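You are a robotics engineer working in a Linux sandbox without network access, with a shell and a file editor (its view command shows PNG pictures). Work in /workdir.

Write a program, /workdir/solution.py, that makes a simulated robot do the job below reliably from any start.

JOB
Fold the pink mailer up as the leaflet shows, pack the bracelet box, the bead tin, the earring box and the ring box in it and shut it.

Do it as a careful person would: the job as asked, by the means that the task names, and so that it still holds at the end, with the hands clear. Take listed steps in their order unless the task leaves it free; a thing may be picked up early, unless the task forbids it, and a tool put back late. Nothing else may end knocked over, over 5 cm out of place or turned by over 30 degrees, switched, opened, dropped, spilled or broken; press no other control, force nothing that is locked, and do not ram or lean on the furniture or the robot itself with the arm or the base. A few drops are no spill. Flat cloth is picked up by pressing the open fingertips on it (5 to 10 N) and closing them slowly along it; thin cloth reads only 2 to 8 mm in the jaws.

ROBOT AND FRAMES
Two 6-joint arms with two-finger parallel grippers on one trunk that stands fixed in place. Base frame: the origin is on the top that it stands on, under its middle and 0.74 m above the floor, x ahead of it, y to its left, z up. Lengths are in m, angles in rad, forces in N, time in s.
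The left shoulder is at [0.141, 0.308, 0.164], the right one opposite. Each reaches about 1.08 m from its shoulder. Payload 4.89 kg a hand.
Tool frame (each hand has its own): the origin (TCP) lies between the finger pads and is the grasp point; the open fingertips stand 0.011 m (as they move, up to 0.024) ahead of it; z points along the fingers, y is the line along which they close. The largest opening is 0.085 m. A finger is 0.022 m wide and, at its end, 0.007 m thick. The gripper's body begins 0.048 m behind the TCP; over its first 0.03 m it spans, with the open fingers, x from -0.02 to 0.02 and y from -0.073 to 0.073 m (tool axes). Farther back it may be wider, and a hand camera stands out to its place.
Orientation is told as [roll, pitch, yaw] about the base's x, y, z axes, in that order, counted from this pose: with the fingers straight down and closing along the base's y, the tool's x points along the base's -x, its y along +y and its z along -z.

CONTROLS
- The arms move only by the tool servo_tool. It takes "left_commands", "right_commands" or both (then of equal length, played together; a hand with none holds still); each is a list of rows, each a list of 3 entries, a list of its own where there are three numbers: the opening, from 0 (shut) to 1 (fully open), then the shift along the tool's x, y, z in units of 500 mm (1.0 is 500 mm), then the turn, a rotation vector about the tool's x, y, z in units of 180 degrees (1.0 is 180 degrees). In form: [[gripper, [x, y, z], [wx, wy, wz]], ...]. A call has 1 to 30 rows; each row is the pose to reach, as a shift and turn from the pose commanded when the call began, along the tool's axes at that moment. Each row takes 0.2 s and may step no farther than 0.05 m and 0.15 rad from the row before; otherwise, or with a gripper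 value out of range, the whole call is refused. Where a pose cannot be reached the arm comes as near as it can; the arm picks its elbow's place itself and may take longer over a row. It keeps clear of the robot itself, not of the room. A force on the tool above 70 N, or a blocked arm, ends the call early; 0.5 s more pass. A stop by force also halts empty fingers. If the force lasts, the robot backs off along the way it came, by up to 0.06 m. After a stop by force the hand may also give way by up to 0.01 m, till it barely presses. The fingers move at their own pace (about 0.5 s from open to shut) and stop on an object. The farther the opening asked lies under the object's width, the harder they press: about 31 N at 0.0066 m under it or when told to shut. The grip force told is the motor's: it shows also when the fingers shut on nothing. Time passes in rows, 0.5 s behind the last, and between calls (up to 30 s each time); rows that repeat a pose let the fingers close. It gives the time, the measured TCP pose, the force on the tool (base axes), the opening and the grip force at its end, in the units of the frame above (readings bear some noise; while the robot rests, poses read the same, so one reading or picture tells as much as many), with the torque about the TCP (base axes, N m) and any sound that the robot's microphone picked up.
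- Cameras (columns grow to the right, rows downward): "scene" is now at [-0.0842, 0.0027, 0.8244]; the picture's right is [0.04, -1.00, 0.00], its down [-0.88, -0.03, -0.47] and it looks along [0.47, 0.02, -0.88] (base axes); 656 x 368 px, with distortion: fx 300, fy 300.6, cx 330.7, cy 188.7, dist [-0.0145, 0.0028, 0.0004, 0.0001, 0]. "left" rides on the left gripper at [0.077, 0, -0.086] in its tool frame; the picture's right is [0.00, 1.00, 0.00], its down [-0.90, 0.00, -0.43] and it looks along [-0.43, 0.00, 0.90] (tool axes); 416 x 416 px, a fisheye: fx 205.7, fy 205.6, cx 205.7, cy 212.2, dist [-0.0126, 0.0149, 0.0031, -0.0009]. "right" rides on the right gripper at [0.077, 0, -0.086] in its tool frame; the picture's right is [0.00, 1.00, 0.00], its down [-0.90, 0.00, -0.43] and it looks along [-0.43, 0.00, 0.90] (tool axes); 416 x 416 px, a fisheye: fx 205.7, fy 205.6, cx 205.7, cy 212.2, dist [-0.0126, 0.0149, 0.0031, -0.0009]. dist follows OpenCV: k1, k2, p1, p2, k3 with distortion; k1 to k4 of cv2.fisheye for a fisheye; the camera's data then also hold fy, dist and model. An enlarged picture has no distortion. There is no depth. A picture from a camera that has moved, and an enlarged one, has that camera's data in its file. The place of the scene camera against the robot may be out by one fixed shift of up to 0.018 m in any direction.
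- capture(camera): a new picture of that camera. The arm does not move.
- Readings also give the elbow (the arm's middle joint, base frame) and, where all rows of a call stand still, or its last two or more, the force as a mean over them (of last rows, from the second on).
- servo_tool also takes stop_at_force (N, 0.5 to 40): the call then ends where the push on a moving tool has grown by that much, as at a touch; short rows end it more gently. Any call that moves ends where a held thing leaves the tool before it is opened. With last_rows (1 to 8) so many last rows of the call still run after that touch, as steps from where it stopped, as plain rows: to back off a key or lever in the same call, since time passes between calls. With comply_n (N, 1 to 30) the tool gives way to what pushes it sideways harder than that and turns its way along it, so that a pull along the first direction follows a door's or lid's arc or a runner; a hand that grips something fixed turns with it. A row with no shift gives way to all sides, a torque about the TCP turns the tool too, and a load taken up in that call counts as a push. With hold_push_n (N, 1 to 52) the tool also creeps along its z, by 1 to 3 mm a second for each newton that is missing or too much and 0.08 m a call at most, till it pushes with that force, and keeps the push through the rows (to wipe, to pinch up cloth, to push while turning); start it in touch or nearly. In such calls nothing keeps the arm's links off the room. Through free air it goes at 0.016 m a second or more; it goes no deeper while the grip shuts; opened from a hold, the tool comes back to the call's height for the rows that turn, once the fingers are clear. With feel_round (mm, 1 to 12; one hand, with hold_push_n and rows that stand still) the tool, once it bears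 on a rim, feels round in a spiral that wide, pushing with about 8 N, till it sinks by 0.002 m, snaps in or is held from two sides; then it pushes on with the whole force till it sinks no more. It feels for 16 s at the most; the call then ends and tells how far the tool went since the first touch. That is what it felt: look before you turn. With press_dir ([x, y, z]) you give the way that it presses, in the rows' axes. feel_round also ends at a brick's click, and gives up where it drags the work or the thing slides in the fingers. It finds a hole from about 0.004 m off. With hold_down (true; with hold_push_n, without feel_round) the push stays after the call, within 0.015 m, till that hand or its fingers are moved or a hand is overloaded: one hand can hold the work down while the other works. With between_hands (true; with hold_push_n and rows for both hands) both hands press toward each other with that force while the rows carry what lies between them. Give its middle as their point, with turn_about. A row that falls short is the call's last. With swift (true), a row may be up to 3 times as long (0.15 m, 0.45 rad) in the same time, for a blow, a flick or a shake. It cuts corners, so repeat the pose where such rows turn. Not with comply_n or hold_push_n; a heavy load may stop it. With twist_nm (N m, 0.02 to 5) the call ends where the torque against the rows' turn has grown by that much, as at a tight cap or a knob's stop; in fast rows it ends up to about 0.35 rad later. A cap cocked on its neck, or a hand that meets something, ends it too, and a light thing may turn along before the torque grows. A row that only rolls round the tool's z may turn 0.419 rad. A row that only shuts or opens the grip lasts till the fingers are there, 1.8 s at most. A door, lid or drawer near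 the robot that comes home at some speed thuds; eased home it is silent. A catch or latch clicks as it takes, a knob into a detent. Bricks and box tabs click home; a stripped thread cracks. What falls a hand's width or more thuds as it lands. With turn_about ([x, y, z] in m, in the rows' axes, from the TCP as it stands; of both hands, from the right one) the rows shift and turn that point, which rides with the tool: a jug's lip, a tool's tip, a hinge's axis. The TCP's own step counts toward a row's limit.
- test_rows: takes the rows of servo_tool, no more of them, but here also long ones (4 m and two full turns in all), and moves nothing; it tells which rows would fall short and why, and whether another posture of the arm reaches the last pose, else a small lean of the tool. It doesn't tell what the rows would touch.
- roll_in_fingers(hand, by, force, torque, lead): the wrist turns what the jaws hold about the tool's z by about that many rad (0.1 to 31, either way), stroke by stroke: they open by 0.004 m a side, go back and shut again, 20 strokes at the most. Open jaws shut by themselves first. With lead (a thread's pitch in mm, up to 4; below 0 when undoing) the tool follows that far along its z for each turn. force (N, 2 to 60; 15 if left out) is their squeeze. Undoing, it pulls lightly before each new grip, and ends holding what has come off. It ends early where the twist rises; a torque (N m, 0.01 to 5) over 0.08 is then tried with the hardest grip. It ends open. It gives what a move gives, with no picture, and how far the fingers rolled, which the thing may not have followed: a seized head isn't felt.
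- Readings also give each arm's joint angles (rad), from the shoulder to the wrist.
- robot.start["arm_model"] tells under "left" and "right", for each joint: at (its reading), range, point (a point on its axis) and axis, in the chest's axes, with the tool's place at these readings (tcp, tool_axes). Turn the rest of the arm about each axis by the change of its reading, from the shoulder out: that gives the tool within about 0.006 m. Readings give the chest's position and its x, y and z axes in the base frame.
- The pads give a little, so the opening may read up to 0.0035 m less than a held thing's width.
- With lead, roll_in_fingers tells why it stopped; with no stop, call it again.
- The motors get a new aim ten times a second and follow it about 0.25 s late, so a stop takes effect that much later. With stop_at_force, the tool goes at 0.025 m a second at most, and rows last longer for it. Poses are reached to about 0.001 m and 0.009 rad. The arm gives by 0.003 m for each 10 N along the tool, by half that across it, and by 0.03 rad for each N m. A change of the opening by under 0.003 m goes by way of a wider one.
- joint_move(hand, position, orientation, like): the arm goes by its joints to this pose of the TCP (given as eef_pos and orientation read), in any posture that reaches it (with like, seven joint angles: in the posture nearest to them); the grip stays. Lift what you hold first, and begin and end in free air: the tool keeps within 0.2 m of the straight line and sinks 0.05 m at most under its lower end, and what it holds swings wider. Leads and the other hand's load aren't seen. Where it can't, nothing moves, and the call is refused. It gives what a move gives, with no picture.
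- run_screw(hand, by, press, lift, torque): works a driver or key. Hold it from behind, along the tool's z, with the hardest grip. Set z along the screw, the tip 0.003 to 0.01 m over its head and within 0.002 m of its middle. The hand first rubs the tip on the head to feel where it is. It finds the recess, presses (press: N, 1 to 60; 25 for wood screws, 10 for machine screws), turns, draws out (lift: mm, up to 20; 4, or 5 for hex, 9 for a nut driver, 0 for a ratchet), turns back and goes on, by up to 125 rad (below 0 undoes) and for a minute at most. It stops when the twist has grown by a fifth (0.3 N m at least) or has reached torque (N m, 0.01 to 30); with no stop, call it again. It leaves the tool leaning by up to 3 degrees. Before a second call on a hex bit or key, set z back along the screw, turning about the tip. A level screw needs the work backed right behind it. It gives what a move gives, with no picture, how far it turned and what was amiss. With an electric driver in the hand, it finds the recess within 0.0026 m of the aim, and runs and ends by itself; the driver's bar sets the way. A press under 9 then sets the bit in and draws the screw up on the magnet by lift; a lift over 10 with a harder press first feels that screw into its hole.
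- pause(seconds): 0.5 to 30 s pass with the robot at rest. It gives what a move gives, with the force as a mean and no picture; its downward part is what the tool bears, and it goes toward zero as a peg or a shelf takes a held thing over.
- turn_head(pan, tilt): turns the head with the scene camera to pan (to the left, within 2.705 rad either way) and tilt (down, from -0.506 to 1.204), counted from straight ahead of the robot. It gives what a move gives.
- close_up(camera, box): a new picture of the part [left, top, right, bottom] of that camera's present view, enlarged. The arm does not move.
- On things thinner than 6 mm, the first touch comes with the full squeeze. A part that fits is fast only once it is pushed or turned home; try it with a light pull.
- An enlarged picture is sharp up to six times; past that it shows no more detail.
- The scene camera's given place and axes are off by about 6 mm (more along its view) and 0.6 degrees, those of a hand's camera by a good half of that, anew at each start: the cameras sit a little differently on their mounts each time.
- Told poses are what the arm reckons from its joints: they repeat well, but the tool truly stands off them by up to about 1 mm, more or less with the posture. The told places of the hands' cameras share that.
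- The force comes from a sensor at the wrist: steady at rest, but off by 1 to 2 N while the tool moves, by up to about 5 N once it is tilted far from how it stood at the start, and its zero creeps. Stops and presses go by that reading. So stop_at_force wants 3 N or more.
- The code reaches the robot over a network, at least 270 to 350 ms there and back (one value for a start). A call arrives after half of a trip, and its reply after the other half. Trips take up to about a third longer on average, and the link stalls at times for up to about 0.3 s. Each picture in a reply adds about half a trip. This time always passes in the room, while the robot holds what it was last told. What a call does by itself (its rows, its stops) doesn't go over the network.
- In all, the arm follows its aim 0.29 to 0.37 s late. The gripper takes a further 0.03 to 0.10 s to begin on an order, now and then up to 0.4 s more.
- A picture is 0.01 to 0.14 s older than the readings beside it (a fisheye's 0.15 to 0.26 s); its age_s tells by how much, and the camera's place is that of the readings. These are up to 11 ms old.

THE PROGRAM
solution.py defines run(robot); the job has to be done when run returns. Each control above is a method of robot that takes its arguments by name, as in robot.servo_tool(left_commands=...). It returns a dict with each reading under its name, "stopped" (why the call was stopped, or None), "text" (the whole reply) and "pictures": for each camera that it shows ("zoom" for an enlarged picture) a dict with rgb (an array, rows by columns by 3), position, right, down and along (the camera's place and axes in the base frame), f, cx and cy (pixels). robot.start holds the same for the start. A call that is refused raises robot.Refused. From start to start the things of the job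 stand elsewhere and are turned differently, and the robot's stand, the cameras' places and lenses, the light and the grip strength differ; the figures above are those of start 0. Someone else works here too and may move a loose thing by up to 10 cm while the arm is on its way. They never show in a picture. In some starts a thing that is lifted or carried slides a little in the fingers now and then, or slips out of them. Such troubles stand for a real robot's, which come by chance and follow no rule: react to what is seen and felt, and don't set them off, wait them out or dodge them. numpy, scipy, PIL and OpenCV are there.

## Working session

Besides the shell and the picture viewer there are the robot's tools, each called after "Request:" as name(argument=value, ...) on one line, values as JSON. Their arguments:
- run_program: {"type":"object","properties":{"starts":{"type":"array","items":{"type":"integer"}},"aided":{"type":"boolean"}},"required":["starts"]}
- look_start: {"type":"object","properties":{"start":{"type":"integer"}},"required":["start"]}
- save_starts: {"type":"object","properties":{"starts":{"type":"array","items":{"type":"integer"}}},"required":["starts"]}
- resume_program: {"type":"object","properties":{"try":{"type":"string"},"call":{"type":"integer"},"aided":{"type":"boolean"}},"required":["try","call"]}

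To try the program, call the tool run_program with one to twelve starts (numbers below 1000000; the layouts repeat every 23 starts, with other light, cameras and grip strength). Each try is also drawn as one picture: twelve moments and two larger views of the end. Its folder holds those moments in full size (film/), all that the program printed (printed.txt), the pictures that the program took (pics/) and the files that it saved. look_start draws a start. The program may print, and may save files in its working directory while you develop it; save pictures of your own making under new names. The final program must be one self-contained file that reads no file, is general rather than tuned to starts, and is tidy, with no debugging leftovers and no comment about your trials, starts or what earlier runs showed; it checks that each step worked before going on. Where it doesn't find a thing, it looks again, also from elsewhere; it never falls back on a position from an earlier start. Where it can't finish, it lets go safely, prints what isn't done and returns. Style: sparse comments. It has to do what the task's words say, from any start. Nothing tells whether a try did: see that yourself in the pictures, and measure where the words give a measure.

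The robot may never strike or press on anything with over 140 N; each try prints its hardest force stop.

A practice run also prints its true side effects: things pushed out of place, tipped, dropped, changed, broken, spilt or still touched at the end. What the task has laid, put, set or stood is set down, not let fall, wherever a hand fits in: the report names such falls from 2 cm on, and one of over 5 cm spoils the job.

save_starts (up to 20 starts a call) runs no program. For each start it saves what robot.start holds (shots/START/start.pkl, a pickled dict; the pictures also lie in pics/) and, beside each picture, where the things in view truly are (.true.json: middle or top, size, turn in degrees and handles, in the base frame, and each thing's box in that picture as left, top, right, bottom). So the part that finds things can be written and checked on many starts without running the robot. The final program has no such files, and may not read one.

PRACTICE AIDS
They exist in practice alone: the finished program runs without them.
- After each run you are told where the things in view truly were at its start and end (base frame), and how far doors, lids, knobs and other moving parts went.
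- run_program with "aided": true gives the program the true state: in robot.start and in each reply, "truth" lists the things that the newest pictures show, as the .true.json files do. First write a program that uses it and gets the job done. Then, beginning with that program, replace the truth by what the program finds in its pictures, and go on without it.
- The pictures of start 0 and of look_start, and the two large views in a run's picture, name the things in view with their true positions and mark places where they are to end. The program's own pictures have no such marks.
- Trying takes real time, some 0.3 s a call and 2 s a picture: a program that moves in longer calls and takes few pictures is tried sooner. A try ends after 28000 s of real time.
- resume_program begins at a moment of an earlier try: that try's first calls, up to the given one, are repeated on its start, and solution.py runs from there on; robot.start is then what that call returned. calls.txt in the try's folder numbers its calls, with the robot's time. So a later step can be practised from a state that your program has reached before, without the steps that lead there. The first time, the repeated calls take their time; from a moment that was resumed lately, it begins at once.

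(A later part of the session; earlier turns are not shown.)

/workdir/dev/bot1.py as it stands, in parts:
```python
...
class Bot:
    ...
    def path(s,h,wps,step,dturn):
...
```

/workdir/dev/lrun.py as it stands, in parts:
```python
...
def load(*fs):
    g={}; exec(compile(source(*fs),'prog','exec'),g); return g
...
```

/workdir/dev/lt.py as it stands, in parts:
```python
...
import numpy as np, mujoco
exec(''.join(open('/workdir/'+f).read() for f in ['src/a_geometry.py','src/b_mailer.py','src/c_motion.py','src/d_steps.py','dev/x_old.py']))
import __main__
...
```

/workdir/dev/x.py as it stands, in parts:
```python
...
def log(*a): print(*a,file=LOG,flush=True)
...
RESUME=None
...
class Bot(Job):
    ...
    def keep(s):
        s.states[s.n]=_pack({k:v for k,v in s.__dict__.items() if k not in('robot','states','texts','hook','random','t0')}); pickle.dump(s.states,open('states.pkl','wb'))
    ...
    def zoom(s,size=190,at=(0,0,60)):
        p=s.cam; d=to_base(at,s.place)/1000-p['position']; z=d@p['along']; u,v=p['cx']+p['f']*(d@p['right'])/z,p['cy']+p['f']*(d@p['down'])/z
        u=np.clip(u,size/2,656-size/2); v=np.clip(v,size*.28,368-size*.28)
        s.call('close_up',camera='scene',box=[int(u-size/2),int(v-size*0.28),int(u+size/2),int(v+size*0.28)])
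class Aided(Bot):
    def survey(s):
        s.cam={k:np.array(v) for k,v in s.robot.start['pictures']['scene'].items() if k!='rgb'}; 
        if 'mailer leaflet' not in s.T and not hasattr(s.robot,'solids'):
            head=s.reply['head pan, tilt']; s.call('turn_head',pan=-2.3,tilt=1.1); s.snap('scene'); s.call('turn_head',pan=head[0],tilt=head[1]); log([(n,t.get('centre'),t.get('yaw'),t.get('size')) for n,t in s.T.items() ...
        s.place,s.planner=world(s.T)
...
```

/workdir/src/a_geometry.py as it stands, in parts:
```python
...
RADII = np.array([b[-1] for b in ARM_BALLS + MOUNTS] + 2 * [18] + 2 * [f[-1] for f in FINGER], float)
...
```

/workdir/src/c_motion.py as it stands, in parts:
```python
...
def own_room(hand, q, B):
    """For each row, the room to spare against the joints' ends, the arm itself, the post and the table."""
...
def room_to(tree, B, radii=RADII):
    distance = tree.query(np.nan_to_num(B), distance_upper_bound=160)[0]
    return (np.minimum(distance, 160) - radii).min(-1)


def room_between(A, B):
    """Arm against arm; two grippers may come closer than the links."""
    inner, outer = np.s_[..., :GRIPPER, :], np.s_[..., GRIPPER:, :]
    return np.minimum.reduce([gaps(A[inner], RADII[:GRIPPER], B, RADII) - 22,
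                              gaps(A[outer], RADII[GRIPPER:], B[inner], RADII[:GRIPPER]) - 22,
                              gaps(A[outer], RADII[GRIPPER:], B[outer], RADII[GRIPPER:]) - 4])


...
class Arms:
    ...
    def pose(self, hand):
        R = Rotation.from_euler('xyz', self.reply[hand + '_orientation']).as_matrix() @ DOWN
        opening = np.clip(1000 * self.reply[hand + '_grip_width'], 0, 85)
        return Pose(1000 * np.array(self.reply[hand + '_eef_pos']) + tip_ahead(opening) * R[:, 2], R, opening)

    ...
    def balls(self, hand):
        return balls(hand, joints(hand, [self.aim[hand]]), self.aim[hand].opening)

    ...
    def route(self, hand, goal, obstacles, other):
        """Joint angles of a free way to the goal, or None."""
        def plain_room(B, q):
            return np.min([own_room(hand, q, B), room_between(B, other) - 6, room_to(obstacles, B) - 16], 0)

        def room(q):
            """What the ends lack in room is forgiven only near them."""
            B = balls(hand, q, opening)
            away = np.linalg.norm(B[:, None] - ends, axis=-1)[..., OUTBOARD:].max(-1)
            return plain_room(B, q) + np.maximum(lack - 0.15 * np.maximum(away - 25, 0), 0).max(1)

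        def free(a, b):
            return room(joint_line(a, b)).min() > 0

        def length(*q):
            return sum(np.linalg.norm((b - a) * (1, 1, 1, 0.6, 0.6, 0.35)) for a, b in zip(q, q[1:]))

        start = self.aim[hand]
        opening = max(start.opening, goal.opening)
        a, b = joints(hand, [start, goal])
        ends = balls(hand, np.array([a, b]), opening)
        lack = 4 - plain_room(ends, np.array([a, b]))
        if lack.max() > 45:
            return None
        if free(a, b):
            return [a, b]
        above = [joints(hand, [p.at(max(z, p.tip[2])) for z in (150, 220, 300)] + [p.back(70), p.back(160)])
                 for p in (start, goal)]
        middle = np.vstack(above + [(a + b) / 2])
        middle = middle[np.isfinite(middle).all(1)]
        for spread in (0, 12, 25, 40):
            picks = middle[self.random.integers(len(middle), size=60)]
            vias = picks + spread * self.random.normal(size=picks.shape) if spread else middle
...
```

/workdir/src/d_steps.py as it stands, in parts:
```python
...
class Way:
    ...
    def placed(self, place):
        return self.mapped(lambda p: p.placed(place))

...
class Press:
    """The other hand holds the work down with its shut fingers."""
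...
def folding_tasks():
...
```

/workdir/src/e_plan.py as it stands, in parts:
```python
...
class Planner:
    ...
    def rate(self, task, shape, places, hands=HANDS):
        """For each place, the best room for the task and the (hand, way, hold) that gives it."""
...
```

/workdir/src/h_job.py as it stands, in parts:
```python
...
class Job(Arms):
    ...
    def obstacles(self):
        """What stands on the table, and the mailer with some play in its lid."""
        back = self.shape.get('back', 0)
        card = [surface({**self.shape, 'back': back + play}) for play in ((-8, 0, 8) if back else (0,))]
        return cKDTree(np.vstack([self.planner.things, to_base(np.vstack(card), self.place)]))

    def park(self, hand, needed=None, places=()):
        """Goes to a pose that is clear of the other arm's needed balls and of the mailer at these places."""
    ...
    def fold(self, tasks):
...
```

```bash
cd /workdir && cat src/e_plan.py src/h_job.py
```

```text
# Where the mailer has to lie for a piece of work, and how it gets there.

FIXED_BALLS = np.vstack([POST_BALLS[:18], *PEDESTAL.values()])
FIXED_RADII = np.concatenate([POST_RADII[:18], PEDESTAL_RADII, PEDESTAL_RADII])


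def spread(points, places):
    return (rz(places[:, 2])[:, None] @ points[..., None])[..., 0] + (places * (1, 1, 0))[:, None]


def rim(shapes):
    points = np.vstack([line(a, b, 30)[:-1] for shape in shapes for outline in outlines(shape).values()
                        for a, b in zip(outline, np.roll(outline, -1, 0))])
    outward = np.argsort(-np.hypot(points[:, 0], points[:, 1]))
    return points[outward[np.unique(np.round(points[outward] / 22 + (0, 0, 0.35)), axis=0, return_index=True)[1]]]


def thinned(poses):
    kept = poses[:1]
    for pose, following in zip(poses[1:], poses[2:]):
        if max(np.linalg.norm(following.tip - kept[-1].tip), np.abs(following.R - kept[-1].R).max() * 200) > 70:
            kept.append(pose)
    return kept + poses[1:][-1:]


class Planner:
    def __init__(self, things, table):
        """things: points on what stands on the table. table: its sides, as rows of (nx, ny, offset) with n inward."""
        self.things, self.tree, self.table = things, cKDTree(things), table

    def inside_table(self, points):
        return (points[..., :2] @ self.table[:, :2].T - self.table[:, 2]).min((-1, -2))

    def card_room(self, shapes, places, sliding=False):
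        points = rim(shapes)
        points = points[sliding | (points[:, 2] > 8) | (np.abs(points[:, :2]).max(1) < 60)]
        room = self.inside_table(spread(np.array(rectangle(-70, 70, -56, 56)) @ np.eye(3)[:2], places))
        raised = points[:, 2] > 8
        for part in np.array_split(np.arange(len(places)), len(places) // 400 + 1):
            part = part[room[part] > -20]
            P = spread(points, places[part])
            room[part] = np.minimum(room[part], room_to(self.tree, P, 6))
            if raised.any():
                room[part] = np.minimum(room[part], gaps(P[:, raised], np.zeros(raised.sum()), FIXED_BALLS, FIXED_RADII))
        return room

    def arm_room(self, hand, poses, places, card):
        """For each place, the arm's least room at these poses, its joint angles and its balls."""
        R = rz(places[:, 2])[:, None] @ np.array([p.R for p in poses])
        q = inverse(hand, spread(np.array([p.tcp for p in poses]), places).reshape(-1, 3), R.reshape(-1, 3, 3))
        B = balls(hand, q, np.tile([p.opening for p in poses], len(places)))
        room = np.minimum(own_room(hand, q, B), room_to(self.tree, B[:, OUTBOARD:], RADII[OUTBOARD:]) - 3)
        q, B = q.reshape(len(places), -1, 6), B.reshape(len(places), len(poses), -1, 3)
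        flips = np.abs(np.diff(q, axis=1)).max((1, 2), initial=0) > 170
        room = np.where(flips, -999, room.reshape(len(places), -1).min(1))
        ok = room > -20
        local = (B[ok, :, :INBOARD] - (places[ok] * (1, 1, 0))[:, None, None]) @ rz(places[ok, 2])[:, None]
        room[ok] = np.minimum(room[ok], room_to(card, local, RADII[:INBOARD]).min(1))
        return room, q, B

    def rate(self, task, shape, places, hands=HANDS):
        """For each place, the best room for the task and the (hand, way, hold) that gives it."""
        shapes = [shape] + [{**shape, **s} for s in task.shapes]
        limit, card = np.minimum(self.card_room(shapes, places), 25), cKDTree(rim(shapes))
        best, choice = np.full(len(places), -20.), [None] * len(places)
        for hand in hands:
            todo = np.flatnonzero(limit > best)
            if not len(todo):
                break
            holding = [self.arm_room(OTHER[hand], hold.poses, places[todo], card) for hold in task.holds]
            cap = np.minimum(limit[todo], np.max([h[0] for h in holding], 0))
            for rank, way in enumerate(task.ways):
                poses = thinned(way.poses)
                i = np.flatnonzero(cap > best[todo] + 2)
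                for probe in (poses[-1:], poses[:1], poses):
                    if len(i):
                        room, _, B = self.arm_room(hand, probe, places[todo[i]], card)
                        keep = room > best[todo[i]] + 2
                        i, room, B = i[keep], room[keep], B[keep]
                if way.strokes[1].kind == 'edge' and len(i):
                    room = np.minimum(room, self.inside_table(spread(poses[0].tip[None], places[todo[i]])) + 30)
                for hold, (held, _, H) in zip(task.holds, holding) if len(i) else ():
                    both = np.minimum(np.minimum(room, held[i]), limit[todo[i]])
                    k = np.flatnonzero(both > best[todo[i]] + 2)
                    both[k] = np.minimum(both[k], room_between(B[k], H[i[k], :1]).min(1))
                    for j in k[both[k] > best[todo[i[k]]] + 2]:
                        best[todo[i[j]]], choice[todo[i[j]]] = both[j], (hand, way, hold)
        return best, choice

    def carries(self, shape, place):
        """Places that the mailer can be slid to: the places, their costs, and a function that gives (hand, grip, path)."""
        size = np.array([29, 29, 37])
        index = np.stack(np.meshgrid(*map(np.arange, size), indexing='ij'), -1).reshape(-1, 3)
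        places = place + (index - size // 2) * (20, 20, 10)
        home = len(places) // 2
        room = np.full(len(places), -999.)
        near = (np.hypot(*(places - place)[:, :2].T) < 285) & (np.hypot(places[:, 0], places[:, 1]) > 100) & (places[:, 0] > -20)
        room[near] = self.card_room([shape], places[near], True)
        room[home] = max(room[home], -20)
        free = np.flatnonzero(room >= min(3, room[home] - 1))
        pairs = cKDTree(index[free]).query_pairs(1.01, np.inf, output_type='ndarray')
        length = np.linalg.norm((places[free[pairs[:, 0]]] - places[free[pairs[:, 1]]]) * (1, 1, 2), axis=1)
        start, found, card = np.searchsorted(free, home), [], cKDTree(rim([shape]))
        for hand in HANDS:
            for grip in GRIPS:
                pose = grip.at(shape['front'])
                if self.arm_room(hand, [pose.opened(34).back(70), pose.opened(34)], place[None], card)[0] < 0:
                    continue
                arm, q, _ = self.arm_room(hand, [pose.opened(34)], places[free], card)
                tight = np.minimum(arm, np.maximum(room[free], 0) + 3)
                a, b = pairs.T
                ok = (np.minimum(arm[a], arm[b]) >= min(3, arm[start])) & (np.abs(q[a, 0, 5] - q[b, 0, 5]) < 90)
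                weight = length * (1 + 2 * np.clip(1 - np.minimum(tight[a], tight[b]) / 20, 0, 1))
                graph = sparse.coo_matrix((weight[ok], (a[ok], b[ok])), (len(free), len(free)))
                found.append((hand, grip, *sparse.csgraph.dijkstra(graph, False, start, True)))
        if not found:
            raise Failed('no hand can take the mailer')
        cost = np.array([f[2] for f in found])

        def carry(i):
            hand, grip, _, before = found[cost[:, i].argmin()]
            path = [i]
            while path[-1] != start:
                path.append(before[path[-1]])
            return hand, grip, places[free[path[::-1]]]

        return places[free], cost.min(0), carry

    def new_place(self, tasks, shape, place):
        """The carry to a near place that suits the first task and as many of the next ones as it can."""
        places, cost, carry = self.carries(shape, place)
        order = np.argsort(cost)[:np.isfinite(cost).sum()]
        good, room = order[:0], np.full(len(places), 25.)
        for part in np.array_split(order, len(order) // 400 + 1):
            room[part] = self.rate(tasks[0], shape, places[part])[0]
            good = np.append(good, part[room[part] > 1])
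            if (room[good] > 8).sum() > 150:
                break
        if not len(good):
            raise Failed('found no place for the ' + tasks[0].name)
        count = np.zeros(len(places))
        left = good
        for done, task in zip(tasks, tasks[1:]):
            shape = {**shape, **done.after}
            left = left[self.rate(task, shape, places[left])[0] > 5]
            count[left] += 1
            if not len(left):
                break
        return carry(good[np.argmax(25 * np.minimum(room[good], 14) + 90 * count[good] - 0.5 * cost[good])])

    def shove(self, task, place):
        """The hand and the way that push the flat mailer to where the task has most room, or None."""
        steps = np.array([s * by for by in range(12, 80, 8) for s in (1, -1)])
        places = np.array([(*to_base((-by, 0, 0), place)[:2], place[2]) for by in steps])
        lying = self.card_room([{}], np.vstack([places, place]), True)
        room = np.minimum(self.rate(task, {}, places)[0], np.where(lying[:-1] > min(0, lying[-1] - 3), 25, -20))
        card = cKDTree(rim([{}]))
        for i in np.argsort(0.02 * np.abs(steps) - np.minimum(room, 12))[:(room > 0).sum()]:
            ways = [shove_way(camera, lean, abs(steps[i])).mirrored(np.sign(steps[i])) for camera in (90, -90) for lean in (20, 35)]
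            rooms = {(hand, way): self.arm_room(hand, way.poses, place[None], card)[0][0] for hand in HANDS for way in ways}
            if max(rooms.values()) > 0:
                return *max(rooms, key=rooms.get), places[i]
        return None


# The job.

CARD = 1.7
PARKS = [Pose((x, -y, z), tool(180)) for x, y, z in ((380, 420, 330), (300, 560, 330), (460, 300, 380), (450, 150, 420))]


class Job(Arms):
    def __init__(self, robot):
        super().__init__(robot)
        self.shape, self.place, self.planner = {}, None, None

    def obstacles(self):
        """What stands on the table, and the mailer with some play in its lid."""
        back = self.shape.get('back', 0)
        card = [surface({**self.shape, 'back': back + play}) for play in ((-8, 0, 8) if back else (0,))]
        return cKDTree(np.vstack([self.planner.things, to_base(np.vstack(card), self.place)]))

    def park(self, hand, needed=None, places=()):
        """Goes to a pose that is clear of the other arm's needed balls and of the mailer at these places."""
        card = cKDTree(spread(rim([self.shape]), np.array([self.place, *places])).reshape(-1, 3))

        def room(pose):
            B = balls(hand, joints(hand, [pose]), pose.opening)
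            return min(room_to(card, B)[0], 30 if needed is None else room_between(needed, B).min(), 30)

        if needed is not None and room(self.aim[hand]) > 12:
            return True
        goals = [goal.opened(self.aim[hand].opening).mirrored(1, -1 if hand == 'left' else 1) for goal in PARKS]
        return any(self.travel(hand, goal, self.obstacles()) for goal in sorted(goals, key=room, reverse=True))

    def reach(self, hand, goal, work=(), places=()):
        """Goes to the goal. The other arm makes way for that and for the poses of the work."""
        poses = [goal, *work]
        needed = balls(hand, joints(hand, poses), np.array([p.opening for p in poses]))
        if self.park(OTHER[hand], needed, places) and self.travel(hand, goal, self.obstacles()):
            return
        if not self.park(OTHER[hand]):
            self.park(hand)
            self.park(OTHER[hand])
        if not self.travel(hand, goal, self.obstacles()):
            raise Failed('no free way for the %s arm' % hand)

    def hold_down(self, hand, pose):
        self.move(hand, [pose.back(7)])
        free = self.force(hand)
        for z in (-3, -4.5, -6):
            self.move(hand, 2 * [pose.shifted(z=z)], 10)
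            if (self.force(hand) - free)[2] > 9:
                return
        raise Failed('the %s hand finds nothing to hold down' % hand)

    def take_wall(self, hand, grip):
        pose = grip.at(self.shape['front']).placed(self.place)
        self.move(hand, [pose.opened(34)], 25)
        self.move(hand, 3 * [pose], 10)
        if not 0.5 < self.pose(hand).opening < 5:
            raise Failed('the %s hand missed the front wall' % hand)

    def let_go(self, hand, hold, by=95):
        if isinstance(hold, Press):
            pose = hold.pose.placed(self.place)
            self.move(hand, [pose.back(5), pose.back(by)])
        else:
            pose = self.aim[hand].opened(30)
            self.move(hand, [pose, pose, pose.back(70)], 30)

    def feel_table(self, hand):
        """Presses on the flat card under the fingers. Returns how much higher the table is than the arm reckons."""
        level = touching(*self.aim[hand].tip[:2], 0, self.aim[hand].R, self.aim[hand].opening)
        self.move(hand, 2 * [level.shifted(z=-1)], 10)
        return self.pose(hand).tip[2] - level.tip[2] - CARD + 0.2

    def feel_edge(self, hand, touch):
        """How far a flat flap's edge lies from where the pose touch expects it."""
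        out = (touch.tip - self.aim[hand].tip) * (1, 1, 0)
        out /= np.linalg.norm(out)
        z = self.feel_table(hand) + 0.3
        for start in (4, 10):
            outside = touch.shifted(*((1.2 + start) * out))
            self.move(hand, [self.aim[hand].at(6), outside.at(6), outside.at(z), outside.at(z)], 20)
            if self.pose(hand).tip[2] < z + 0.9:
                break
        free = self.force(hand)
        for d in np.arange(start - 1, -8, -1):
            self.move(hand, [touch.shifted(*((1.2 + d) * out)).at(z)])
            push = (self.force(hand) - free) @ out
            if push > 1.4:
                return (d + push / 4) * out + z * Z
        raise Failed('felt no edge')

    def press_to(self, hand, pose, step):
        """Goes on down until the fingers are at the pose's height in spite of the arm's give."""
        aim = pose.shifted(z=-2)
        for _ in range(4):
            self.move(hand, [aim, aim], step)
            short = self.pose(hand).tip[2] - pose.tip[2]
            if short < 0.7 or self.force(hand)[2] > 35:
                break
            aim = aim.shifted(z=-min(1.3 * short, 5))

    def follow(self, hand, way, hold=None):
        """Plays the strokes. Returns what was heard and told."""
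        helper, offset, text = OTHER[hand], np.zeros(3), ''
        for stroke in way.strokes:
            if stroke.kind == 'edge':
                offset = self.feel_edge(hand, stroke.poses[0])
            elif stroke.kind == 'table':
                offset = (self.feel_table(hand) + 0.1) * Z
                self.move(hand, [self.aim[hand].shifted(z=7), stroke.poses[0].shifted(z=6)], 20)
            elif stroke.kind == 'alone':
                self.let_go(helper, hold, 235)
                hold = None
            elif stroke.kind == 'upright' and isinstance(hold, Pinch):
                self.move(helper, [hold.at(90).placed(self.place)], 10, 4)
            poses = [p.shifted(*offset) for p in stroke.poses]
            if stroke.kind == 'press':
                self.press_to(hand, poses[0], stroke.step)
            else:
                text += self.move(hand, poses, stroke.step)
        if hold:
            self.let_go(helper, hold)
        return text

    def perform(self, hand, way, hold):
        helper, way = OTHER[hand], way.placed(self.place)
        held, above = (p.placed(self.place) for p in hold.poses)
        self.reach(helper, above, [held])
        if not self.travel(hand, way.poses[0], self.obstacles()):
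            self.reach(hand, way.poses[0])
            self.reach(helper, above)
        if isinstance(hold, Press):
            self.hold_down(helper, held)
        else:
            self.take_wall(helper, hold)
        return self.follow(hand, way, hold)

    def carry(self, hand, grip, path):
        """Slides the mailer along the path by its front wall."""
        along = [grip.at(self.shape['front']).placed(place) for place in path]
        self.reach(hand, along[0].opened(34).back(70), along, path)
        self.take_wall(hand, grip)
        self.move(hand, [p.shifted(z=3) for p in along] + along[-1:], 30, 6)
        self.place = path[-1]
        self.let_go(hand, grip)

    def make_room(self, tasks):
        if self.shape:
            return self.carry(*self.planner.new_place(tasks, self.shape, self.place))
        shove = self.planner.shove(tasks[0], self.place)
        if shove:
            hand, way = shove[0], shove[1].placed(self.place)
            self.reach(hand, way.poses[0], way.poses)
            self.follow(hand, way)
            self.place = shove[2]

    def fold(self, tasks):
        task = tasks[0]
        room, choice = self.planner.rate(task, self.shape, self.place[None])
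        if room[0] < 2:
            self.make_room(tasks)
            self.locate()
            room, choice = self.planner.rate(task, self.shape, self.place[None])
        if choice[0] is None:
            raise Failed('no room for the ' + task.name)
        self.perform(*choice[0])
        self.shape.update(task.after)
        self.locate()
```

```bash
cd /workdir && cat dev/x.py dev/r1.py dev/r2.py dev/world.py dev/lrun.py dev/mk.sh dev/last.sh
```

```text
# ---- practice harness
import time, pickle, sys, traceback
LOG=open('log.txt','w')
def log(*a): print(*a,file=LOG,flush=True)
np.set_printoptions(precision=1,suppress=True,linewidth=200)
RESUME=None
NAMES={'front wall':'front','back wall':'back','lid':'lid','tuck flap':'tuck'}
for _n,_s in (('right',1),('left',-1)):
    for _a,_b in (('front ear','front ear'),('back ear','back ear'),('lid wing','wing'),('outer wall','outer'),('wall top','top'),('inner wall','inner')): NAMES[_n+' '+_a]=(_b,_s)
def _pack(v):
    if isinstance(v,Pose): return ('POSE',v.tip,v.R,v.opening)
    if isinstance(v,Planner): return ('PLANNER',v.things.astype(np.float16),v.table)
    if isinstance(v,dict): return {k:_pack(x) for k,x in v.items() if k not in('pictures','truth')}
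    return v
def _unpack(v):
    if isinstance(v,tuple) and v and isinstance(v[0],str) and v[0]=='POSE': return Pose(*v[1:])
    if isinstance(v,tuple) and v and isinstance(v[0],str) and v[0]=='PLANNER': return Planner(v[1].astype(float),v[2])
    if isinstance(v,dict): return {k:_unpack(x) for k,x in v.items()}
    return v
class Bot(Job):
    hook=None; QUIET=('travel',)
    def __init__(s,robot):
        s.n=0; s.T={}; s.angles={}; s.said={}; s.seen={}; s.step=0
        if RESUME: s.__dict__.update(_unpack(pickle.loads(RESUME))); s.robot=robot; s.random=np.random.default_rng(0); s.note(robot.start)
        else: Job.__init__(s,robot); s.note(robot.start)
        s.t0=time.time(); s.states={}; s.texts=[]; s.moved=HANDS
    def call(s,c,**kw):
        r=Arms.call(s,c,**kw); s.n+=1; s.note(r); s.texts.append(r['text']); return r
    def note(s,r):
        s.seen={t['name']:t for t in r.get('truth',[])}; s.T.update(s.seen)
        for n,t in s.seen.items():
            if 'now' in t and n[12:] in NAMES: s.angles[NAMES[n[12:]]]=t['now']
    def true(s): m=s.T['pink mailer']; return np.array([m['centre'][0]*1000,m['centre'][1]*1000,m['yaw']])
    def play(s,paths,**kw):
        f=sys._getframe(1)
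        while f.f_code.co_name in('move','play'): f=f.f_back
        s.moved=list(paths)
        try: return Job.play(s,paths,**kw)
        finally: s.show(f.f_code.co_name)
    def keep(s):
        s.states[s.n]=_pack({k:v for k,v in s.__dict__.items() if k not in('robot','states','texts','hook','random','t0')}); pickle.dump(s.states,open('states.pkl','wb'))
    def show(s,tag=''):
        ab=lambda n:''.join(w[0] for w in n.split()[2:]); place=s.place if s.place is not None else np.zeros(3); off=''
        if 'pink mailer' in s.T: m=s.T['pink mailer']; off='[%.0f %.0f %.0f %.0f]%s'%(*to_local(np.array(m['centre'])*1000,place),wrap(s.true()[2]-place[2]),m.get('tilt') or '')
        ch={n:t['now'] for n,t in sorted(s.seen.items()) if 'now' in t and abs(t['now']-s.said.get(n,0))>1.5}; s.said.update(ch)
        odd=[l for l in dict.fromkeys('\n'.join(s.texts).split('\n')) if l and not l.startswith(('clock','left_','right_','chest','head','left joints','right joints','stops so'))]; s.texts=[]
        log(s.n,tag,'t%.0f/%.0f'%(s.reply['clock'],time.time()-s.t0),off,' '.join('%s=%.0f'%(ab(n),v) for n,v in ch.items()),
            '|',*['%s%s F%s w%.0f'%(h[0],np.round(s.pose(h).seen_from(place).tip,1),np.round(s.force(h)@rz(place[2]),1),s.pose(h).opening) for h in s.moved])
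        for l in odd: log('    >',l[:190])
        s.keep()
        if s.hook: s.hook(tag)
    def do(s,h,poses,step=40,**kw): return s.move(h,[p.placed(s.place) for p in poses],step,**kw)
    def here(s,h): return s.aim[h].seen_from(s.place)
    def snap(s,cam): s.call('capture',camera=cam)
    def zoom(s,size=190,at=(0,0,60)):
        p=s.cam; d=to_base(at,s.place)/1000-p['position']; z=d@p['along']; u,v=p['cx']+p['f']*(d@p['right'])/z,p['cy']+p['f']*(d@p['down'])/z
        u=np.clip(u,size/2,656-size/2); v=np.clip(v,size*.28,368-size*.28)
        s.call('close_up',camera='scene',box=[int(u-size/2),int(v-size*0.28),int(u+size/2),int(v+size*0.28)])
class Aided(Bot):
    def survey(s):
        s.cam={k:np.array(v) for k,v in s.robot.start['pictures']['scene'].items() if k!='rgb'}; 
        if 'mailer leaflet' not in s.T and not hasattr(s.robot,'solids'):
            head=s.reply['head pan, tilt']; s.call('turn_head',pan=-2.3,tilt=1.1); s.snap('scene'); s.call('turn_head',pan=head[0],tilt=head[1]); log([(n,t.get('centre'),t.get('yaw'),t.get('size')) for n,t in s.T.items() if 'leaflet' in n or 'shirt' in n])
        s.place,s.planner=world(s.T)
    def locate(s): s.place=s.true(); log('   place',s.place); s.keep()
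def run(robot,hook=None):
    b=BOT(robot); b.hook=hook
    try: script(b)
    except Failed as e: log('FAILED',e)
    except Exception: log(traceback.format_exc())
BOT=Aided
def script(b):
    if not RESUME: b.survey()
    tasks=folding_tasks(); A=b.place[1]>0
    if A: FIXED_RADII[:]=-100
    while b.step<(1 if A else len(tasks)):
        log('==',tasks[b.step].name); b.fold(tasks[b.step:]); b.step+=1; b.keep()
    b.zoom()
import os
def variant(default):
    d=os.path.basename(os.getcwd())
    return int(d.split('start')[1].split('_')[0]) if 'start' in d else int(os.environ.get('V',default))
def strokes(b,h,way,offset=np.zeros(3),fine=False,between={}):
    for i,(step,poses) in enumerate(way.strokes):
        P=[p.shifted(*offset) for p in poses]
        if i in between: between[i]()
        if fine and i==1:
            b.move(h,P[:8],step)
            for p in P[8:]: b.move(h,[p],step)
        else: b.move(h,P,step)
        if way.edge and i==0: offset=b.feel_edge(h,way)
def begin(b,task):
    room,ch=b.planner.rate(task,b.shape,b.place[None]); h,way,hold=ch[0]; way,hold=way.placed(b.place),hold.placed(b.place)
    b.reach(OTHER[h],hold.back(95),[hold]); b.hold_down(OTHER[h],hold); b.move(OTHER[h],[b.aim[OTHER[h]].shifted(z=-1.2)]); assert b.travel(h,way.poses[0],b.obstacles())
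    return h,way,hold
def crush(b,h,crease_y,target,angles=(7,13,18,22,26,30,34,38)):
    p=b.here(h); c=np.array([p.tip[0],crease_y,0]); s=np.sign(crease_y); edge=p.tip-11*np.sign(p.R[1,0]*s)*p.R[:,0] if abs(p.R[1,0])>.5 else p.tip
    F0=None
    for a in angles:
        b.do(h,[p.shifted(*(rx(s*a)@(edge-c)+c-edge))]*2,10)
        if np.linalg.norm(b.force(h))>30 or b.angles['back' if s>0 else 'front']>target: break
    b.do(h,[p],10)
def side(b,s,W,cam=None):
    H=OTHER[W]; best=None; card=cKDTree(rim([b.shape]))
    for g in [(-s*x,c,-s*l) for c in (0,180) for x,l in ((35,0),(45,20))]:
        for w in [side_way(c,r).mirrored(s) for c in (0,180) for r in (-90,90)]:
            rh,_,BH=b.planner.arm_room(H,[grip(*g,90),grip(*g).back(70)],b.place[None],card); rw,_,BW=b.planner.arm_room(W,thinned(w.poses),b.place[None],card)
            r=min(rh[0],rw[0],room_between(BW[0],BH[0,:1]).min(),room_to(card,to_local(BW[0,:,len(ARM_BALLS)+1:len(ARM_BALLS)+2],b.place),22).min())
            if best is None or r>best[0]: best=(r,g,w)
    r,g,w=best; log('side room',r,g); w=w.placed(b.place); wall=float(np.clip(b.angles['front'],65,88))
    start=grip(*g,wall).opened(34).placed(b.place); b.reach(H,start.back(70),[start]); b.move(H,[start],25); b.move(H,3*[start.opened(0)],10)
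    b.do(H,[grip(*g,70)],10,turn=4); b.locate(); assert b.travel(W,w.poses[0],b.obstacles()); strokes(b,W,w,between={4:lambda:b.do(H,[grip(*g,90)],10,turn=4)}); b.zoom(150)
    end=b.aim[H].opened(30); b.move(H,[end,end,end.back(70)],30); b.shape.update({(p,s):90 for p in ('outer','top','inner','front ear','back ear')}); b.locate()
def script(b):
    V=variant(12); tasks=folding_tasks()
    if not RESUME: b.survey()
    if V%23!=12:
        FIXED_RADII[:]=-100; h,way,hold=begin(b,tasks[0]); strokes(b,h,way,fine=True); b.move(OTHER[h],[hold.back(5),hold.back(95)]); b.locate(); b.shape.update(tasks[0].after); b.snap('left')
        if b.angles['front']>50:
            FIXED_RADII[:]=30; b.fold(tasks[1:])
        b.zoom(); return
    more=V in(12,58)
    if more: tasks[1].holds=holds(0,1,(-90,28,-90)); tasks[2].holds=holds(0,-21,(-90,12,-90))
    h,way,hold=begin(b,tasks[0]); strokes(b,h,Way(way.strokes[:-1],True))
    if more: crush(b,h,-56,(152 if V==12 else 146)+(4 if hold.seen_from(b.place).tip[1]<0 else 0))
    strokes(b,h,Way(way.strokes[-1:])); b.move(OTHER[h],[hold.back(5),hold.back(95)]); b.locate(); b.shape.update(tasks[0].after)
    wall=float(np.clip(b.angles['front'],65,88)); b.carry('left',grip(0,0,0,wall),np.array([b.place,(300,-120,93)])); b.locate()
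    b.fold(tasks[1:])
    h,way,hold=begin(b,tasks[2]); strokes(b,h,Way(way.strokes[:-1]))
    if more: b.move(OTHER[h],[hold.back(5),hold.back(95),hold.back(95).shifted(*(rz(b.place[2])@(0,-90,50)))]); crush(b,h,56,(152 if V==12 else 146)+(4 if hold.seen_from(b.place).tip[1]<0 else 0))
    strokes(b,h,Way(way.strokes[-1:]))
    if not more: b.move(OTHER[h],[hold.back(5),hold.back(95)])
    b.locate(); b.shape.update(tasks[2].after); b.zoom()
    b.fold(tasks[3:]); b.fold(tasks[4:]); side(b,1,'left'); b.park('left'); b.park('right'); b.zoom(150)
def world(T):
    m=T['pink mailer']; place=np.array([m['centre'][0]*1e3,m['centre'][1]*1e3,m['yaw']]); A=place[1]>0
    a,b=[np.array(T[n]['centre'])*1e3 for n in ('bracelet box','ring box')]; c=(a+b)/2; tray=(c[0],c[1],atan2(*(b-a)[1::-1]))
    G=lambda *r:np.stack(np.meshgrid(*r),-1).reshape(-1,len(r))
    P=[to_base(G(np.linspace(-160,160,33),np.linspace(-65,65,14),[0,12]),tray),to_base(G(np.linspace(-145,145,30),np.linspace(-38,38,8),[28]),tray)]
    if 'mailer leaflet' in T: l=T['mailer leaflet']; lp=(l['centre'][0]*1e3,l['centre'][1]*1e3,l['yaw'])
    else: lp=(-200,-140,90)
    U=G(np.linspace(-150,150,31),np.linspace(0,1,30)); P.append(to_base(np.c_[U[:,0],-96+U[:,1]*150,265*U[:,1]],lp))
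    if A: P.append(G(np.linspace(490,680,12),np.linspace(-315,-100,12),[30,100]))
    return place,Planner(np.vstack(P),np.array([[1,0,-70],[-1,0,-680]] if A else [[1,0,-370],[-1,0,-380]],float))
import sys,time,glob; sys.path.insert(0,'/workdir/dev')
def source(*fs): return ''.join(open(f).read() for f in sorted(glob.glob('/workdir/src/*.py'))+['/workdir/dev/'+f for f in ('x.py','world.py')+fs])
def load(*fs):
    g={}; exec(compile(source(*fs),'prog','exec'),g); return g
def film(s,tags,eye=(0.4,-0.35,0.35),**k):
    ims=[]
    def hook(t):
        if tags is None or any(t.startswith(x) for x in tags): ims.append(s.view(eye,t,**k))
    return ims,hook
if __name__=='__main__':
    from sim import Sim; from cam import montage
    eye=eval(sys.argv[4]) if len(sys.argv)>4 else (0.15,-0.5,0.3)
    g=load(*sys.argv[1].split(',')); s=Sim(int(sys.argv[2]),mu_pad=0.6,free=True); ims,hook=film(s,sys.argv[3].split(','),eye,at=(0.03,0.0,0.08),w=320,h=260,f=480)
    try: g['run'](s,hook)
    finally:
        if ims: montage(ims[-24:],4,'/workdir/m1.png')
cd /workdir; python3 -c "
import sys; sys.path.insert(0,'dev'); from lrun import source
import pickle,glob
s=source(*'$1'.split(','))
if '$2':
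    st=pickle.load(open(glob.glob('runs/$2*/states.pkl')[0],'rb'))[int('$3')]; s=s.replace('RESUME=None','RESUME=%r'%pickle.dumps(st))
open('solution.py','w').write(s)"
cd /workdir; date +%T; d=$(ls -d runs/* | tail -1); cat $d/log.txt | cut -c1-${1:-260}
```

```bash
cd /workdir && cat > dev/r1.py <<'EOF'
import os
def variant(default):
    d=os.path.basename(os.getcwd())
    return int(d.split('start')[1].split('_')[0]) if 'start' in d else int(os.environ.get('V',default))
def script(b):
    global FRONT_OVER,BACK_OVER
    V=variant(12)
    if V==35: FRONT_OVER=152
    if V==58: BACK_OVER=161
    if not RESUME: b.survey()
    tasks=folding_tasks()
    if V==35:
        for t in tasks[-2:]: s=1 if 'right' in t.name else -1; t.holds=[Press(-25, 0, 180, 15, 180, s)] + [Press(-15, 0, *a, s) for a in ((-135, 20, -150), (-90, 18, 180), (135, 28, 165))]
    while b.step<len(tasks):
        log('==',tasks[b.step].name); b.fold(tasks[b.step:]); b.step+=1; b.keep()
    b.park('left'); b.park('right'); b.zoom(150)
EOF
time dev/py dev/lrun.py r1.py 12 none; grep -v "feel_edge\|travel\|hold_down" log.txt | cut -c1-200 | tail -90
```

```text
== front wall
6 follow t12/2 [0 0 1 0]  | l[   0.6 -116.3    5. ] F[0. 0. 0.] w51
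7 feel_table t14/2 [0 0 1 0]  | l[   0.6 -116.2    1.5] F[-0.  -0.1  8.7] w51
14 follow t24/3 [-0 1 2 0]1 fw=46 | l[  -0.6 -105.5   35.4] F[-0.1 -2.1 -0.1] w51
15 follow t25/3 [-0 1 3 -0]2 bw=2 | l[  -0.6 -104.2   36.6] F[-0.2 -2.  -0.2] w51
16 follow t28/4 [-0 2 1 -0] bw=0 fw=136 lfe=-3 rfe=-3 | l[  0.  -31.   28.9] F[-0.1 -3.9  3.3] w51
17 press_to t30/4 [-0 2 1 0] fw=148 lfe=-5 rfe=-5 | l[ 0.  -7.6 31.4] F[-0.  -2.4  4.4] w51
18 follow t32/5 [-0 2 1 0] fw=78 lfe=-0 rfe=-0 | l[  0.  -81.8  95.7] F[-0. -0. -0.] w51
19 let_go t33/5 [-0 2 1 0]  | r[ 0.  46.6 95.5] F[-0.  0.  0.] w0
   place [ 245.  -132.2   93. ]
== lid
21 take_wall t38/21 [0 0 1 0]  | l[  0.  -60.9  28.5] F[-0. -0. -0.] w34
22 take_wall t40/21 [-0 -0 1 0] fw=80 | l[  0.  -60.9  28.5] F[-0.  -0.2  0.5] w1
23 carry t41/22 [17 -61 1 0]  | l[  16.8 -121.8   28.5] F[-0.  -0.   0.3] w1
24 let_go t43/22 [0 0 1 0] fw=78 | l[  0.  -73.   97.4] F[-0. -0.  0.] w30
   place [ 304.9 -112.2   93. ]
29 follow t52/23 [0 0 1 0]  | r[-18.6 283.2   5. ] F[-0.  0.  0.] w51
30 feel_table t53/23 [0 0 1 0]  | r[-18.6 283.1   1.4] F[-0.   0.1  7.7] w51
37 follow t63/24 [-0 -1 1 0] bw=7 l=6 tf=3 | r[-17.4 286.8  35.7] F[ 0.   0.7 -0.2] w51
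38 follow t66/25 [-0 -1 1 0] bw=32 l=18 | r[-17.4 219.1 148.9] F[ 0.   0.5 -0.2] w51
39 follow t71/25 [-0 -1 1 0] bw=39 l=11 tf=-0 | r[-18.  110.2 246.7] F[-0.  0.  0.] w51
40 let_go t73/25 [-0 -1 1 0]  | l[  0.  -48.6  89. ] F[0. 0. 0.] w0
   place [ 305.7 -112.2   93.1]
== back wall
45 follow t82/26 [0 0 1 0]  | r[  0.  254.7  56.8] F[-0.  0.  0.] w0
46 follow t84/27 [0 0 1 0] bw=44 l=13 | r[  0.  127.1  13.6] F[-0.   0.1 -0. ] w0
    > touch lid/right outer
47 follow t88/27 [0 -1 1 0] bw=140 lbe=-4 l=-50 rbe=-4 | r[-0.  24.7 27.6] F[-0.1 10.4  8. ] w0
    > touch back wall/right back, left box/lid, lid/right outer
48 let_go t90/27 [0 -3 1 0] l=-18 | l[  0.  -75.9 231.4] F[ 0. -0. -0.] w0
    > touch left box/lid, left box/tuck flap
49 follow t91/28 [0 -20 1 0] bw=127 lbe=-2 rbe=-2 | r[-0.  13.1 33.3] F[-0.   1.9  1.9] w0
50 press_to t92/28 [-0 -21 1 0] bw=139 lbe=-4 rbe=-4 | r[ 0.   9.2 24.3] F[-0.   4.1  8.2] w0
51 follow t94/28 [-0 -29 2 0]2 bw=82 lbe=-0 rbe=-0 | r[ 0.  57.8 42.2] F[-0.   0.1 -0.2] w0
    > touch lid/right outer
52 follow t97/28 [-0 -29 1 0] bw=68 l=-22 | r[  0.  244.7 164.8] F[ 0.  0. -0.] w0
    > touch lid/right outer
   place [ 334.4 -110.7   93.1]
== right front ear
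54 take_wall t102/42 [0 0 1 0]  | l[  0.  -60.9  28.5] F[ 0. -0. -0.] w34
55 take_wall t103/43 [0 0 1 0] fw=80 | l[ -0.  -60.9  28.5] F[-0.  -0.1  0.2] w1
56 carry t106/43 [-18 41 1 20]  | l[  3.  -16.2  28.4] F[-0.1 -0.1  0.1] w1
57 let_go t107/43 [0 0 1 -0] fw=78 | l[  0.  -73.   97.4] F[-0. -0.  0.] w30
   place [ 294.3 -130.7  113. ]
62 follow t119/44 [0 -0 1 0]  | l[ 122. -100.   15.] F[-0. -0.  0.] w0
63 follow t122/45 [-0 0 1 0] fw=76 rfe=143 | l[ 56.2 -24.9  17.2] F[1.  0.7 0.4] w0
    > touch left back/right front ear
64 follow t124/45 [-0 0 1 0] fw=78 rfe=76 | l[155.6  -4.   87.1] F[ 0. -0. -0.] w0
    > touch left back/right front ear
65 let_go t126/45 [-0 0 1 0]  | r[-49.6   0.   94.6] F[ 0. -0.  0.] w0
   place [ 294.3 -130.8  113.1]
== right back ear
71 follow t139/47 [0 0 1 0] bw=62 | l[122.1 100.   15. ] F[ 0.5 -0.2 -0. ] w0
    > touch left outer/right lid wing
72 follow t142/47 [-0 -0 1 0] bw=69 rbe=134 rfe=90 | l[56.3 24.9 17.2] F[ 1.4 -0.6  0.6] w0
    > touch left back/right back ear, left heel/right back ear, left heel/right front ear, left outer/right front ear, left outer/right lid wing
73 follow t145/47 [-0 -0 1 0] rbe=70 rfe=76 | l[152.9 -10.9  87.1] F[ 0. -0.  0.] w0
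    > touch left back/right back ear, left heel/right front ear, left inner/right front ear, left outer/right front ear
74 let_go t146/48 [-0 -0 1 0]  | r[-49.6   0.   94.6] F[ 0. -0.  0.] w0
   place [ 294.4 -130.9  113.1]
== right outer wall
80 follow t156/49 [0 -0 1 0]  | l[214.3   0.6   5. ] F[ 0. -0.  0.] w51
81 feel_table t158/49 [0 -0 1 0]  | l[214.2   0.6   1.4] F[ 0.1 -0.   8.4] w51
90 follow t170/50 [-1 0 1 0] riw=7 row=16 rwt=7 | l[208.2  -0.6  33.9] F[ 1.   0.  -0.1] w51
91 follow t172/51 [-1 0 1 0] row=43 | l[170.3  -0.6  73.4] F[ 0.7  0.  -0.1] w51
92 follow t174/51 [-1 0 1 0] bw=64 fw=76 rbe=88 rfe=88 row=87 | l[ 89.8  -0.  103.7] F[0.7 0.  0.6] w51
93 follow t176/51 [-1 0 1 0] bw=68 fw=78 rbe=70 rfe=76 riw=-0 row=42 rwt=-0 | l[154.4  -0.  132.6] F[ 0.  0. -0.] w51
94 let_go t177/51 [-1 0 1 0]  | r[-49.6   0.   94.6] F[0. 0. 0.] w0
   place [ 294.8 -132.   113.2]
== left front ear
99 follow t185/52 [-0 0 1 0]  | r[-122.3 -100.    15.4] F[-1.  -0.3  1.6] w0
    > touch left front ear/right outer
100 follow t189/53 [0 0 1 0] fw=76 lfe=141 | r[-56.2 -24.8  17.2] F[-0.9  0.8  0.5] w0
    > touch left front ear/right back, left front ear/right outer
101 follow t191/53 [0 0 1 0] fw=78 lfe=74 | r[-155.1   11.7   85.5] F[-0. -0. -0.] w0
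102 let_go t193/53 [0 0 1 0]  | l[49.6 -0.  94.6] F[-0.  0.  0.] w0
   place [ 294.6 -131.8  113.2]
== left back ear
FAILED no free way for the right arm
real	0m55.104s
user	0m52.250s
sys	0m2.712s
```

```bash
cd /workdir && ls runs | tail -12; for d in runs/021_start12; do grep -v "feel_edge\|travel\|hold_down" $d/log.txt | cut -c1-200 | sed -n 1,75p; done
```

```text
015_start12
016_start12
017_start12
018_start12
019_start12
020_start12
020_start7
021_start12
021_start13
021_start35
021_start58
021_start7
4 begin t7/13 [0 0 1 0]  | r[ 0.2 40.1  2.1] F[-3.3  2.9 16.3] w0
7 strokes t16/36 [-0 -1 1 0]  | l[   0.8 -115.6    4.7] F[0.  0.  1.4] w51
14 strokes t28/66 [0 0 2 0]1 fw=46 | l[   0.1 -105.9   34.9] F[ 0.  -3.7 -0.1] w51
15 strokes t29/70 [0 0 3 0]2 bw=2 | l[   0.1 -104.9   36.1] F[ 0.6 -3.2  0. ] w51
16 strokes t32/76 [0 0 1 0] bw=0 fw=138 | l[  0.8 -30.9  28.2] F[-0.4 -3.6  2.2] w51
17 do t34/79 [0 0 1 0] fw=144 lfe=-12 rfe=-12 | l[  0.8 -27.9  24.1] F[ 1.9 -4.5  4.3] w52
18 do t35/83 [0 0 1 0] fw=148 lfe=-22 rfe=-22 | l[  0.7 -25.8  21.1] F[ 1.6 -4.4  7.7] w52
19 do t36/85 [0 0 1 0] fw=153 lfe=-37 rfe=-37 | l[  0.8 -23.8  17.7] F[ 1.4 -4.1  8.9] w52
20 do t38/88 [0 0 1 0] fw=139 lfe=-18 rfe=-18 | l[  1.  -30.8  27.5] F[-0.6 -1.3  0.5] w51
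21 strokes t40/93 [0 0 1 0] fw=85 | l[  0.4 -81.2  95.3] F[ 0.1 -0.   0.2] w51
22 script t42/98 [0 0 1 0]  | r[-0.3 46.7 95.2] F[-0.  -0.2 -0.3] w0
   place [ 247. -132.   93.]
25 carry t50/113 [0 0 1 0]  | l[  1.1 -57.6  28.6] F[0.3 0.1 0.3] w34
26 carry t53/119 [-1 0 1 0]  | l[  0.7 -57.5  28.5] F[0.6 0.9 0.8] w2
27 carry t55/125 [8 -54 1 0]  | l[  10.  -111.4   28.9] F[ 0.5  0.6 -0.1] w2
28 carry t57/130 [-1 0 1 0]  | l[  0.6 -63.7  97.9] F[-0.  -0.1  0.1] w30
   place [ 300. -121.   93.]
33 perform t69/153 [0 0 1 0]  | r[-19.3 283.1   5.2] F[-0.  -0.5  0.9] w50
41 perform t82/184 [-0 -2 1 0] bw=6 l=7 tf=2 | r[-18.3 286.4  35.5] F[0.  0.2 0.7] w50
42 perform t85/193 [-0 -2 1 0] bw=35 l=14 tf=5 | r[-18.8 219.3 148.9] F[-0.5  0.9  0.5] w50
43 perform t90/207 [-0 -2 1 0] bw=39 | r[-19.  110.  246.9] F[-0.3 -0.6  0.9] w50
44 perform t92/212 [-0 -2 1 0] l=0 tf=1 | l[  1.  -43.3  89. ] F[-0.3  0.   0.5] w0
   place [ 302. -121.   93.]
48 begin t98/222 [0 0 1 0]  | l[  0.6 -21.5   3.4] F[ 5.   0.1 14.2] w0
50 strokes t103/231 [0 0 1 0]  | r[ -0.7 254.8  57. ] F[ 0.2 -0.   2. ] w0
51 strokes t106/239 [-0 -3 1 -1] bw=49 | r[ -0.6 127.3  13.7] F[ 0.2 -0.5  3.2] w0
    > the right forearm leant on something, up to 13 N
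52 strokes t110/249 [-0 -3 1 -1] bw=140 lbe=-3 l=-52 rbe=-3 | r[-0.6 25.5 25.5] F[ 2.2  6.3 10.8] w0
53 script t112/255 [-0 -4 1 -1] bw=142 lbe=-5 l=-22 rbe=-5 tf=-1 | l[   0.9 -130.3  145. ] F[ 0.4 -0.  -0.1] w0
54 do t114/258 [-0 -4 1 -1] bw=146 lbe=-9 rbe=-9 | r[-0.9 21.8 22. ] F[-0.2  0.8 12.1] w0
55 do t115/261 [-0 -4 1 -1] bw=150 lbe=-18 rbe=-18 | r[-0.6 20.6 20.1] F[-1.1  2.9 16.8] w0
56 do t116/265 [-0 -4 1 -1] bw=153 lbe=-26 rbe=-26 | r[-0.7 19.4 18.5] F[-1.7  4.3 22.1] w0
57 do t118/270 [-0 -4 1 -1] bw=156 lbe=-36 rbe=-36 | r[-0.6 18.8 16.6] F[-2.3  4.2 23.1] w0
58 do t119/273 [-0 -5 1 -1] bw=143 lbe=-17 rbe=-17 | r[-0.9 23.7 23.5] F[ 0.9 -0.3  3.2] w0
59 strokes t123/280 [-0 -5 1 -1] bw=84 | r[ -1.3 249.5 184.9] F[-0.2 -0.5  0.6] w0
   place [ 307. -121.   92.]
    > 3.43 times; it has an f, cx and cy of its own
65 perform t136/318 [-24 -66 21 12]21 bw=21 riw=-70 row=50 rwt=-36 | l[123.4 -99.   16.8] F[ 4.9 -7.3  3. ] w0
66 perform t139/328 [-35 -45 13 42]13 bw=37 fw=92 lbe=-5 l=-15 rfe=-52 riw=-88 row=57 rwt=-24 | l[ 84.5 -21.3  20.9] F[ 0.4  0.8 -1.3] w0
    > stopped in row 13 (right hand): the force on the tool passed its limit at 70 N (the readings are from after the stop); the commanded pose is now the measured one
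FAILED a move fell short: stopped in row 13 (right hand): the force on the tool passed its limit at 70 N (the readings are from after the stop); the commanded pose is now the measured one
```

```bash
cd /workdir && tail -8 log.txt | cut -c1-200; cat > dev/dbg.py <<'EOF'
import sys; sys.path.insert(0,'/workdir/dev')
from lrun import load
import pickle, numpy as np
def restore(g,path='states.pkl',n=None):
    st=pickle.load(open(path,'rb')); n=n or max(st); b=g['Aided'].__new__(g['Aided']); b.__dict__.update(g['_unpack'](st[n])); b.random=np.random.default_rng(0); return b
def parts(g,b,hand,pose):
    q=g['joints'](hand,[pose]); B=g['balls'](hand,q,pose.opening); ob=b.obstacles()
    d=ob.query(B[0])[0]-g['RADII']
    return dict(q=q[0].round(0),own=g['own_room'](hand,q,B).round(0),other=g['room_between'](B,b.balls(g['OTHER'][hand])).round(0),obst=d.min().round(0),ball=d.argmin())
EOF
cat > /tmp/a.py <<'EOF'
import sys,shutil; sys.path.insert(0,'/workdir/dev'); shutil.copy('log.txt','/tmp/log0.txt')
from dbg import *
g=load(); b=restore(g); T=g['folding_tasks'](); t=T[b.step]; print(t.name,b.place,b.shape)
room,ch=b.planner.rate(t,b.shape,b.place[None]); h,way,hold=ch[0]; print(room,h,t.ways.index(way))
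w=way.placed(b.place)
print(parts(g,b,h,b.aim[h])); print(parts(g,b,h,w.poses[0])); print(parts(g,b,g['OTHER'][h],b.aim[g['OTHER'][h]]))
EOF
dev/py /tmp/a.py
```

```text
    > touch left front ear/right back, left front ear/right outer
101 follow t191/53 [0 0 1 0] fw=78 lfe=74 | r[-155.1   11.7   85.5] F[-0. -0. -0.] w0
102 let_go t193/53 [0 0 1 0]  | l[49.6 -0.  94.6] F[-0.  0.  0.] w0
   place [ 294.6 -131.8  113.2]
== left back ear
103 travel t194/53 [0 0 1 0]  | l[49.6 -0.  94.6] F[-0.  0.  0.] w0
104 travel t197/54 [0 0 1 0]  | l[ 473.5 -295.9  330. ] F[-0.  0.  0.] w0
FAILED no free way for the right arm
left back ear [ 294.6 -131.8  113.2] {'front': 80, 'back': 85, 'lid': -22, ('front ear', 1): 73, ('back ear', 1): 73, ('outer', 1): 48, ('front ear', -1): 73}
[6.4] right 1
{'q': array([ -29.,  -22.,  146.,  104.,   61., -103.]), 'own': array([61.]), 'other': array([287.]), 'obst': np.float64(-11.0), 'ball': np.int64(2)}
{'q': array([-42., -23., 145.,  91.,  77., 111.]), 'own': array([21.]), 'other': array([278.]), 'obst': np.float64(-13.0), 'ball': np.int64(2)}
{'q': array([-25., -28., 110.,  82.,  90., -25.]), 'own': array([62.]), 'other': array([287.]), 'obst': np.float64(74.0), 'ball': np.int64(2)}
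```

```bash
cd /workdir && python3 - <<'EOF'
p='src/c_motion.py'; s=open(p).read()
a=s.index("        def plain_room(B, q):"); b=s.index("        def free(a, b):")
s=s[:a]+'''        def plain_room(B, q):
            """Each ball's room, and in the last column that of the whole arm against the robot."""
            return np.column_stack([room_to(obstacles, B[..., None, :], RADII[:, None]) - 16,
                                    np.minimum(own_room(hand, q, B), room_between(B, other) - 6)])

        def room(q):
            """What the ends lack in room is forgiven only near them."""
            B = balls(hand, q, opening)
            away = np.linalg.norm(B[:, None] - ends, axis=-1)
            away = np.concatenate([away, away.max(-1, keepdims=True)], -1)
            return (plain_room(B, q) + np.maximum(lack - 0.15 * np.maximum(away - 25, 0), 0).max(1)).min(1)

'''+s[b:]
s=s.replace("        if lack.max() > 45:\n            return None\n","        if lack[1].max() > 45:\n            return None\n")
open(p,'w').write(s)
EOF
for s in 12 7; do mkdir -p /tmp/l$s; (cd /tmp/l$s; /workdir/dev/py /workdir/dev/lrun.py r1.py $s none >/dev/null 2>err.txt &) ; done; sleep 130; grep -v "feel_edge\|travel\|hold_down" /tmp/l12/log.txt | cut -c1-170 | tail -42;  grep  "==\|FAIL\|place\|Err" /tmp/l7/log.txt | cut -c1-200; cat /tmp/l*/err.txt
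```

```text
grep: /tmp/l12/log.txt: No such file or directory
grep: /tmp/l7/log.txt: No such file or directory
```

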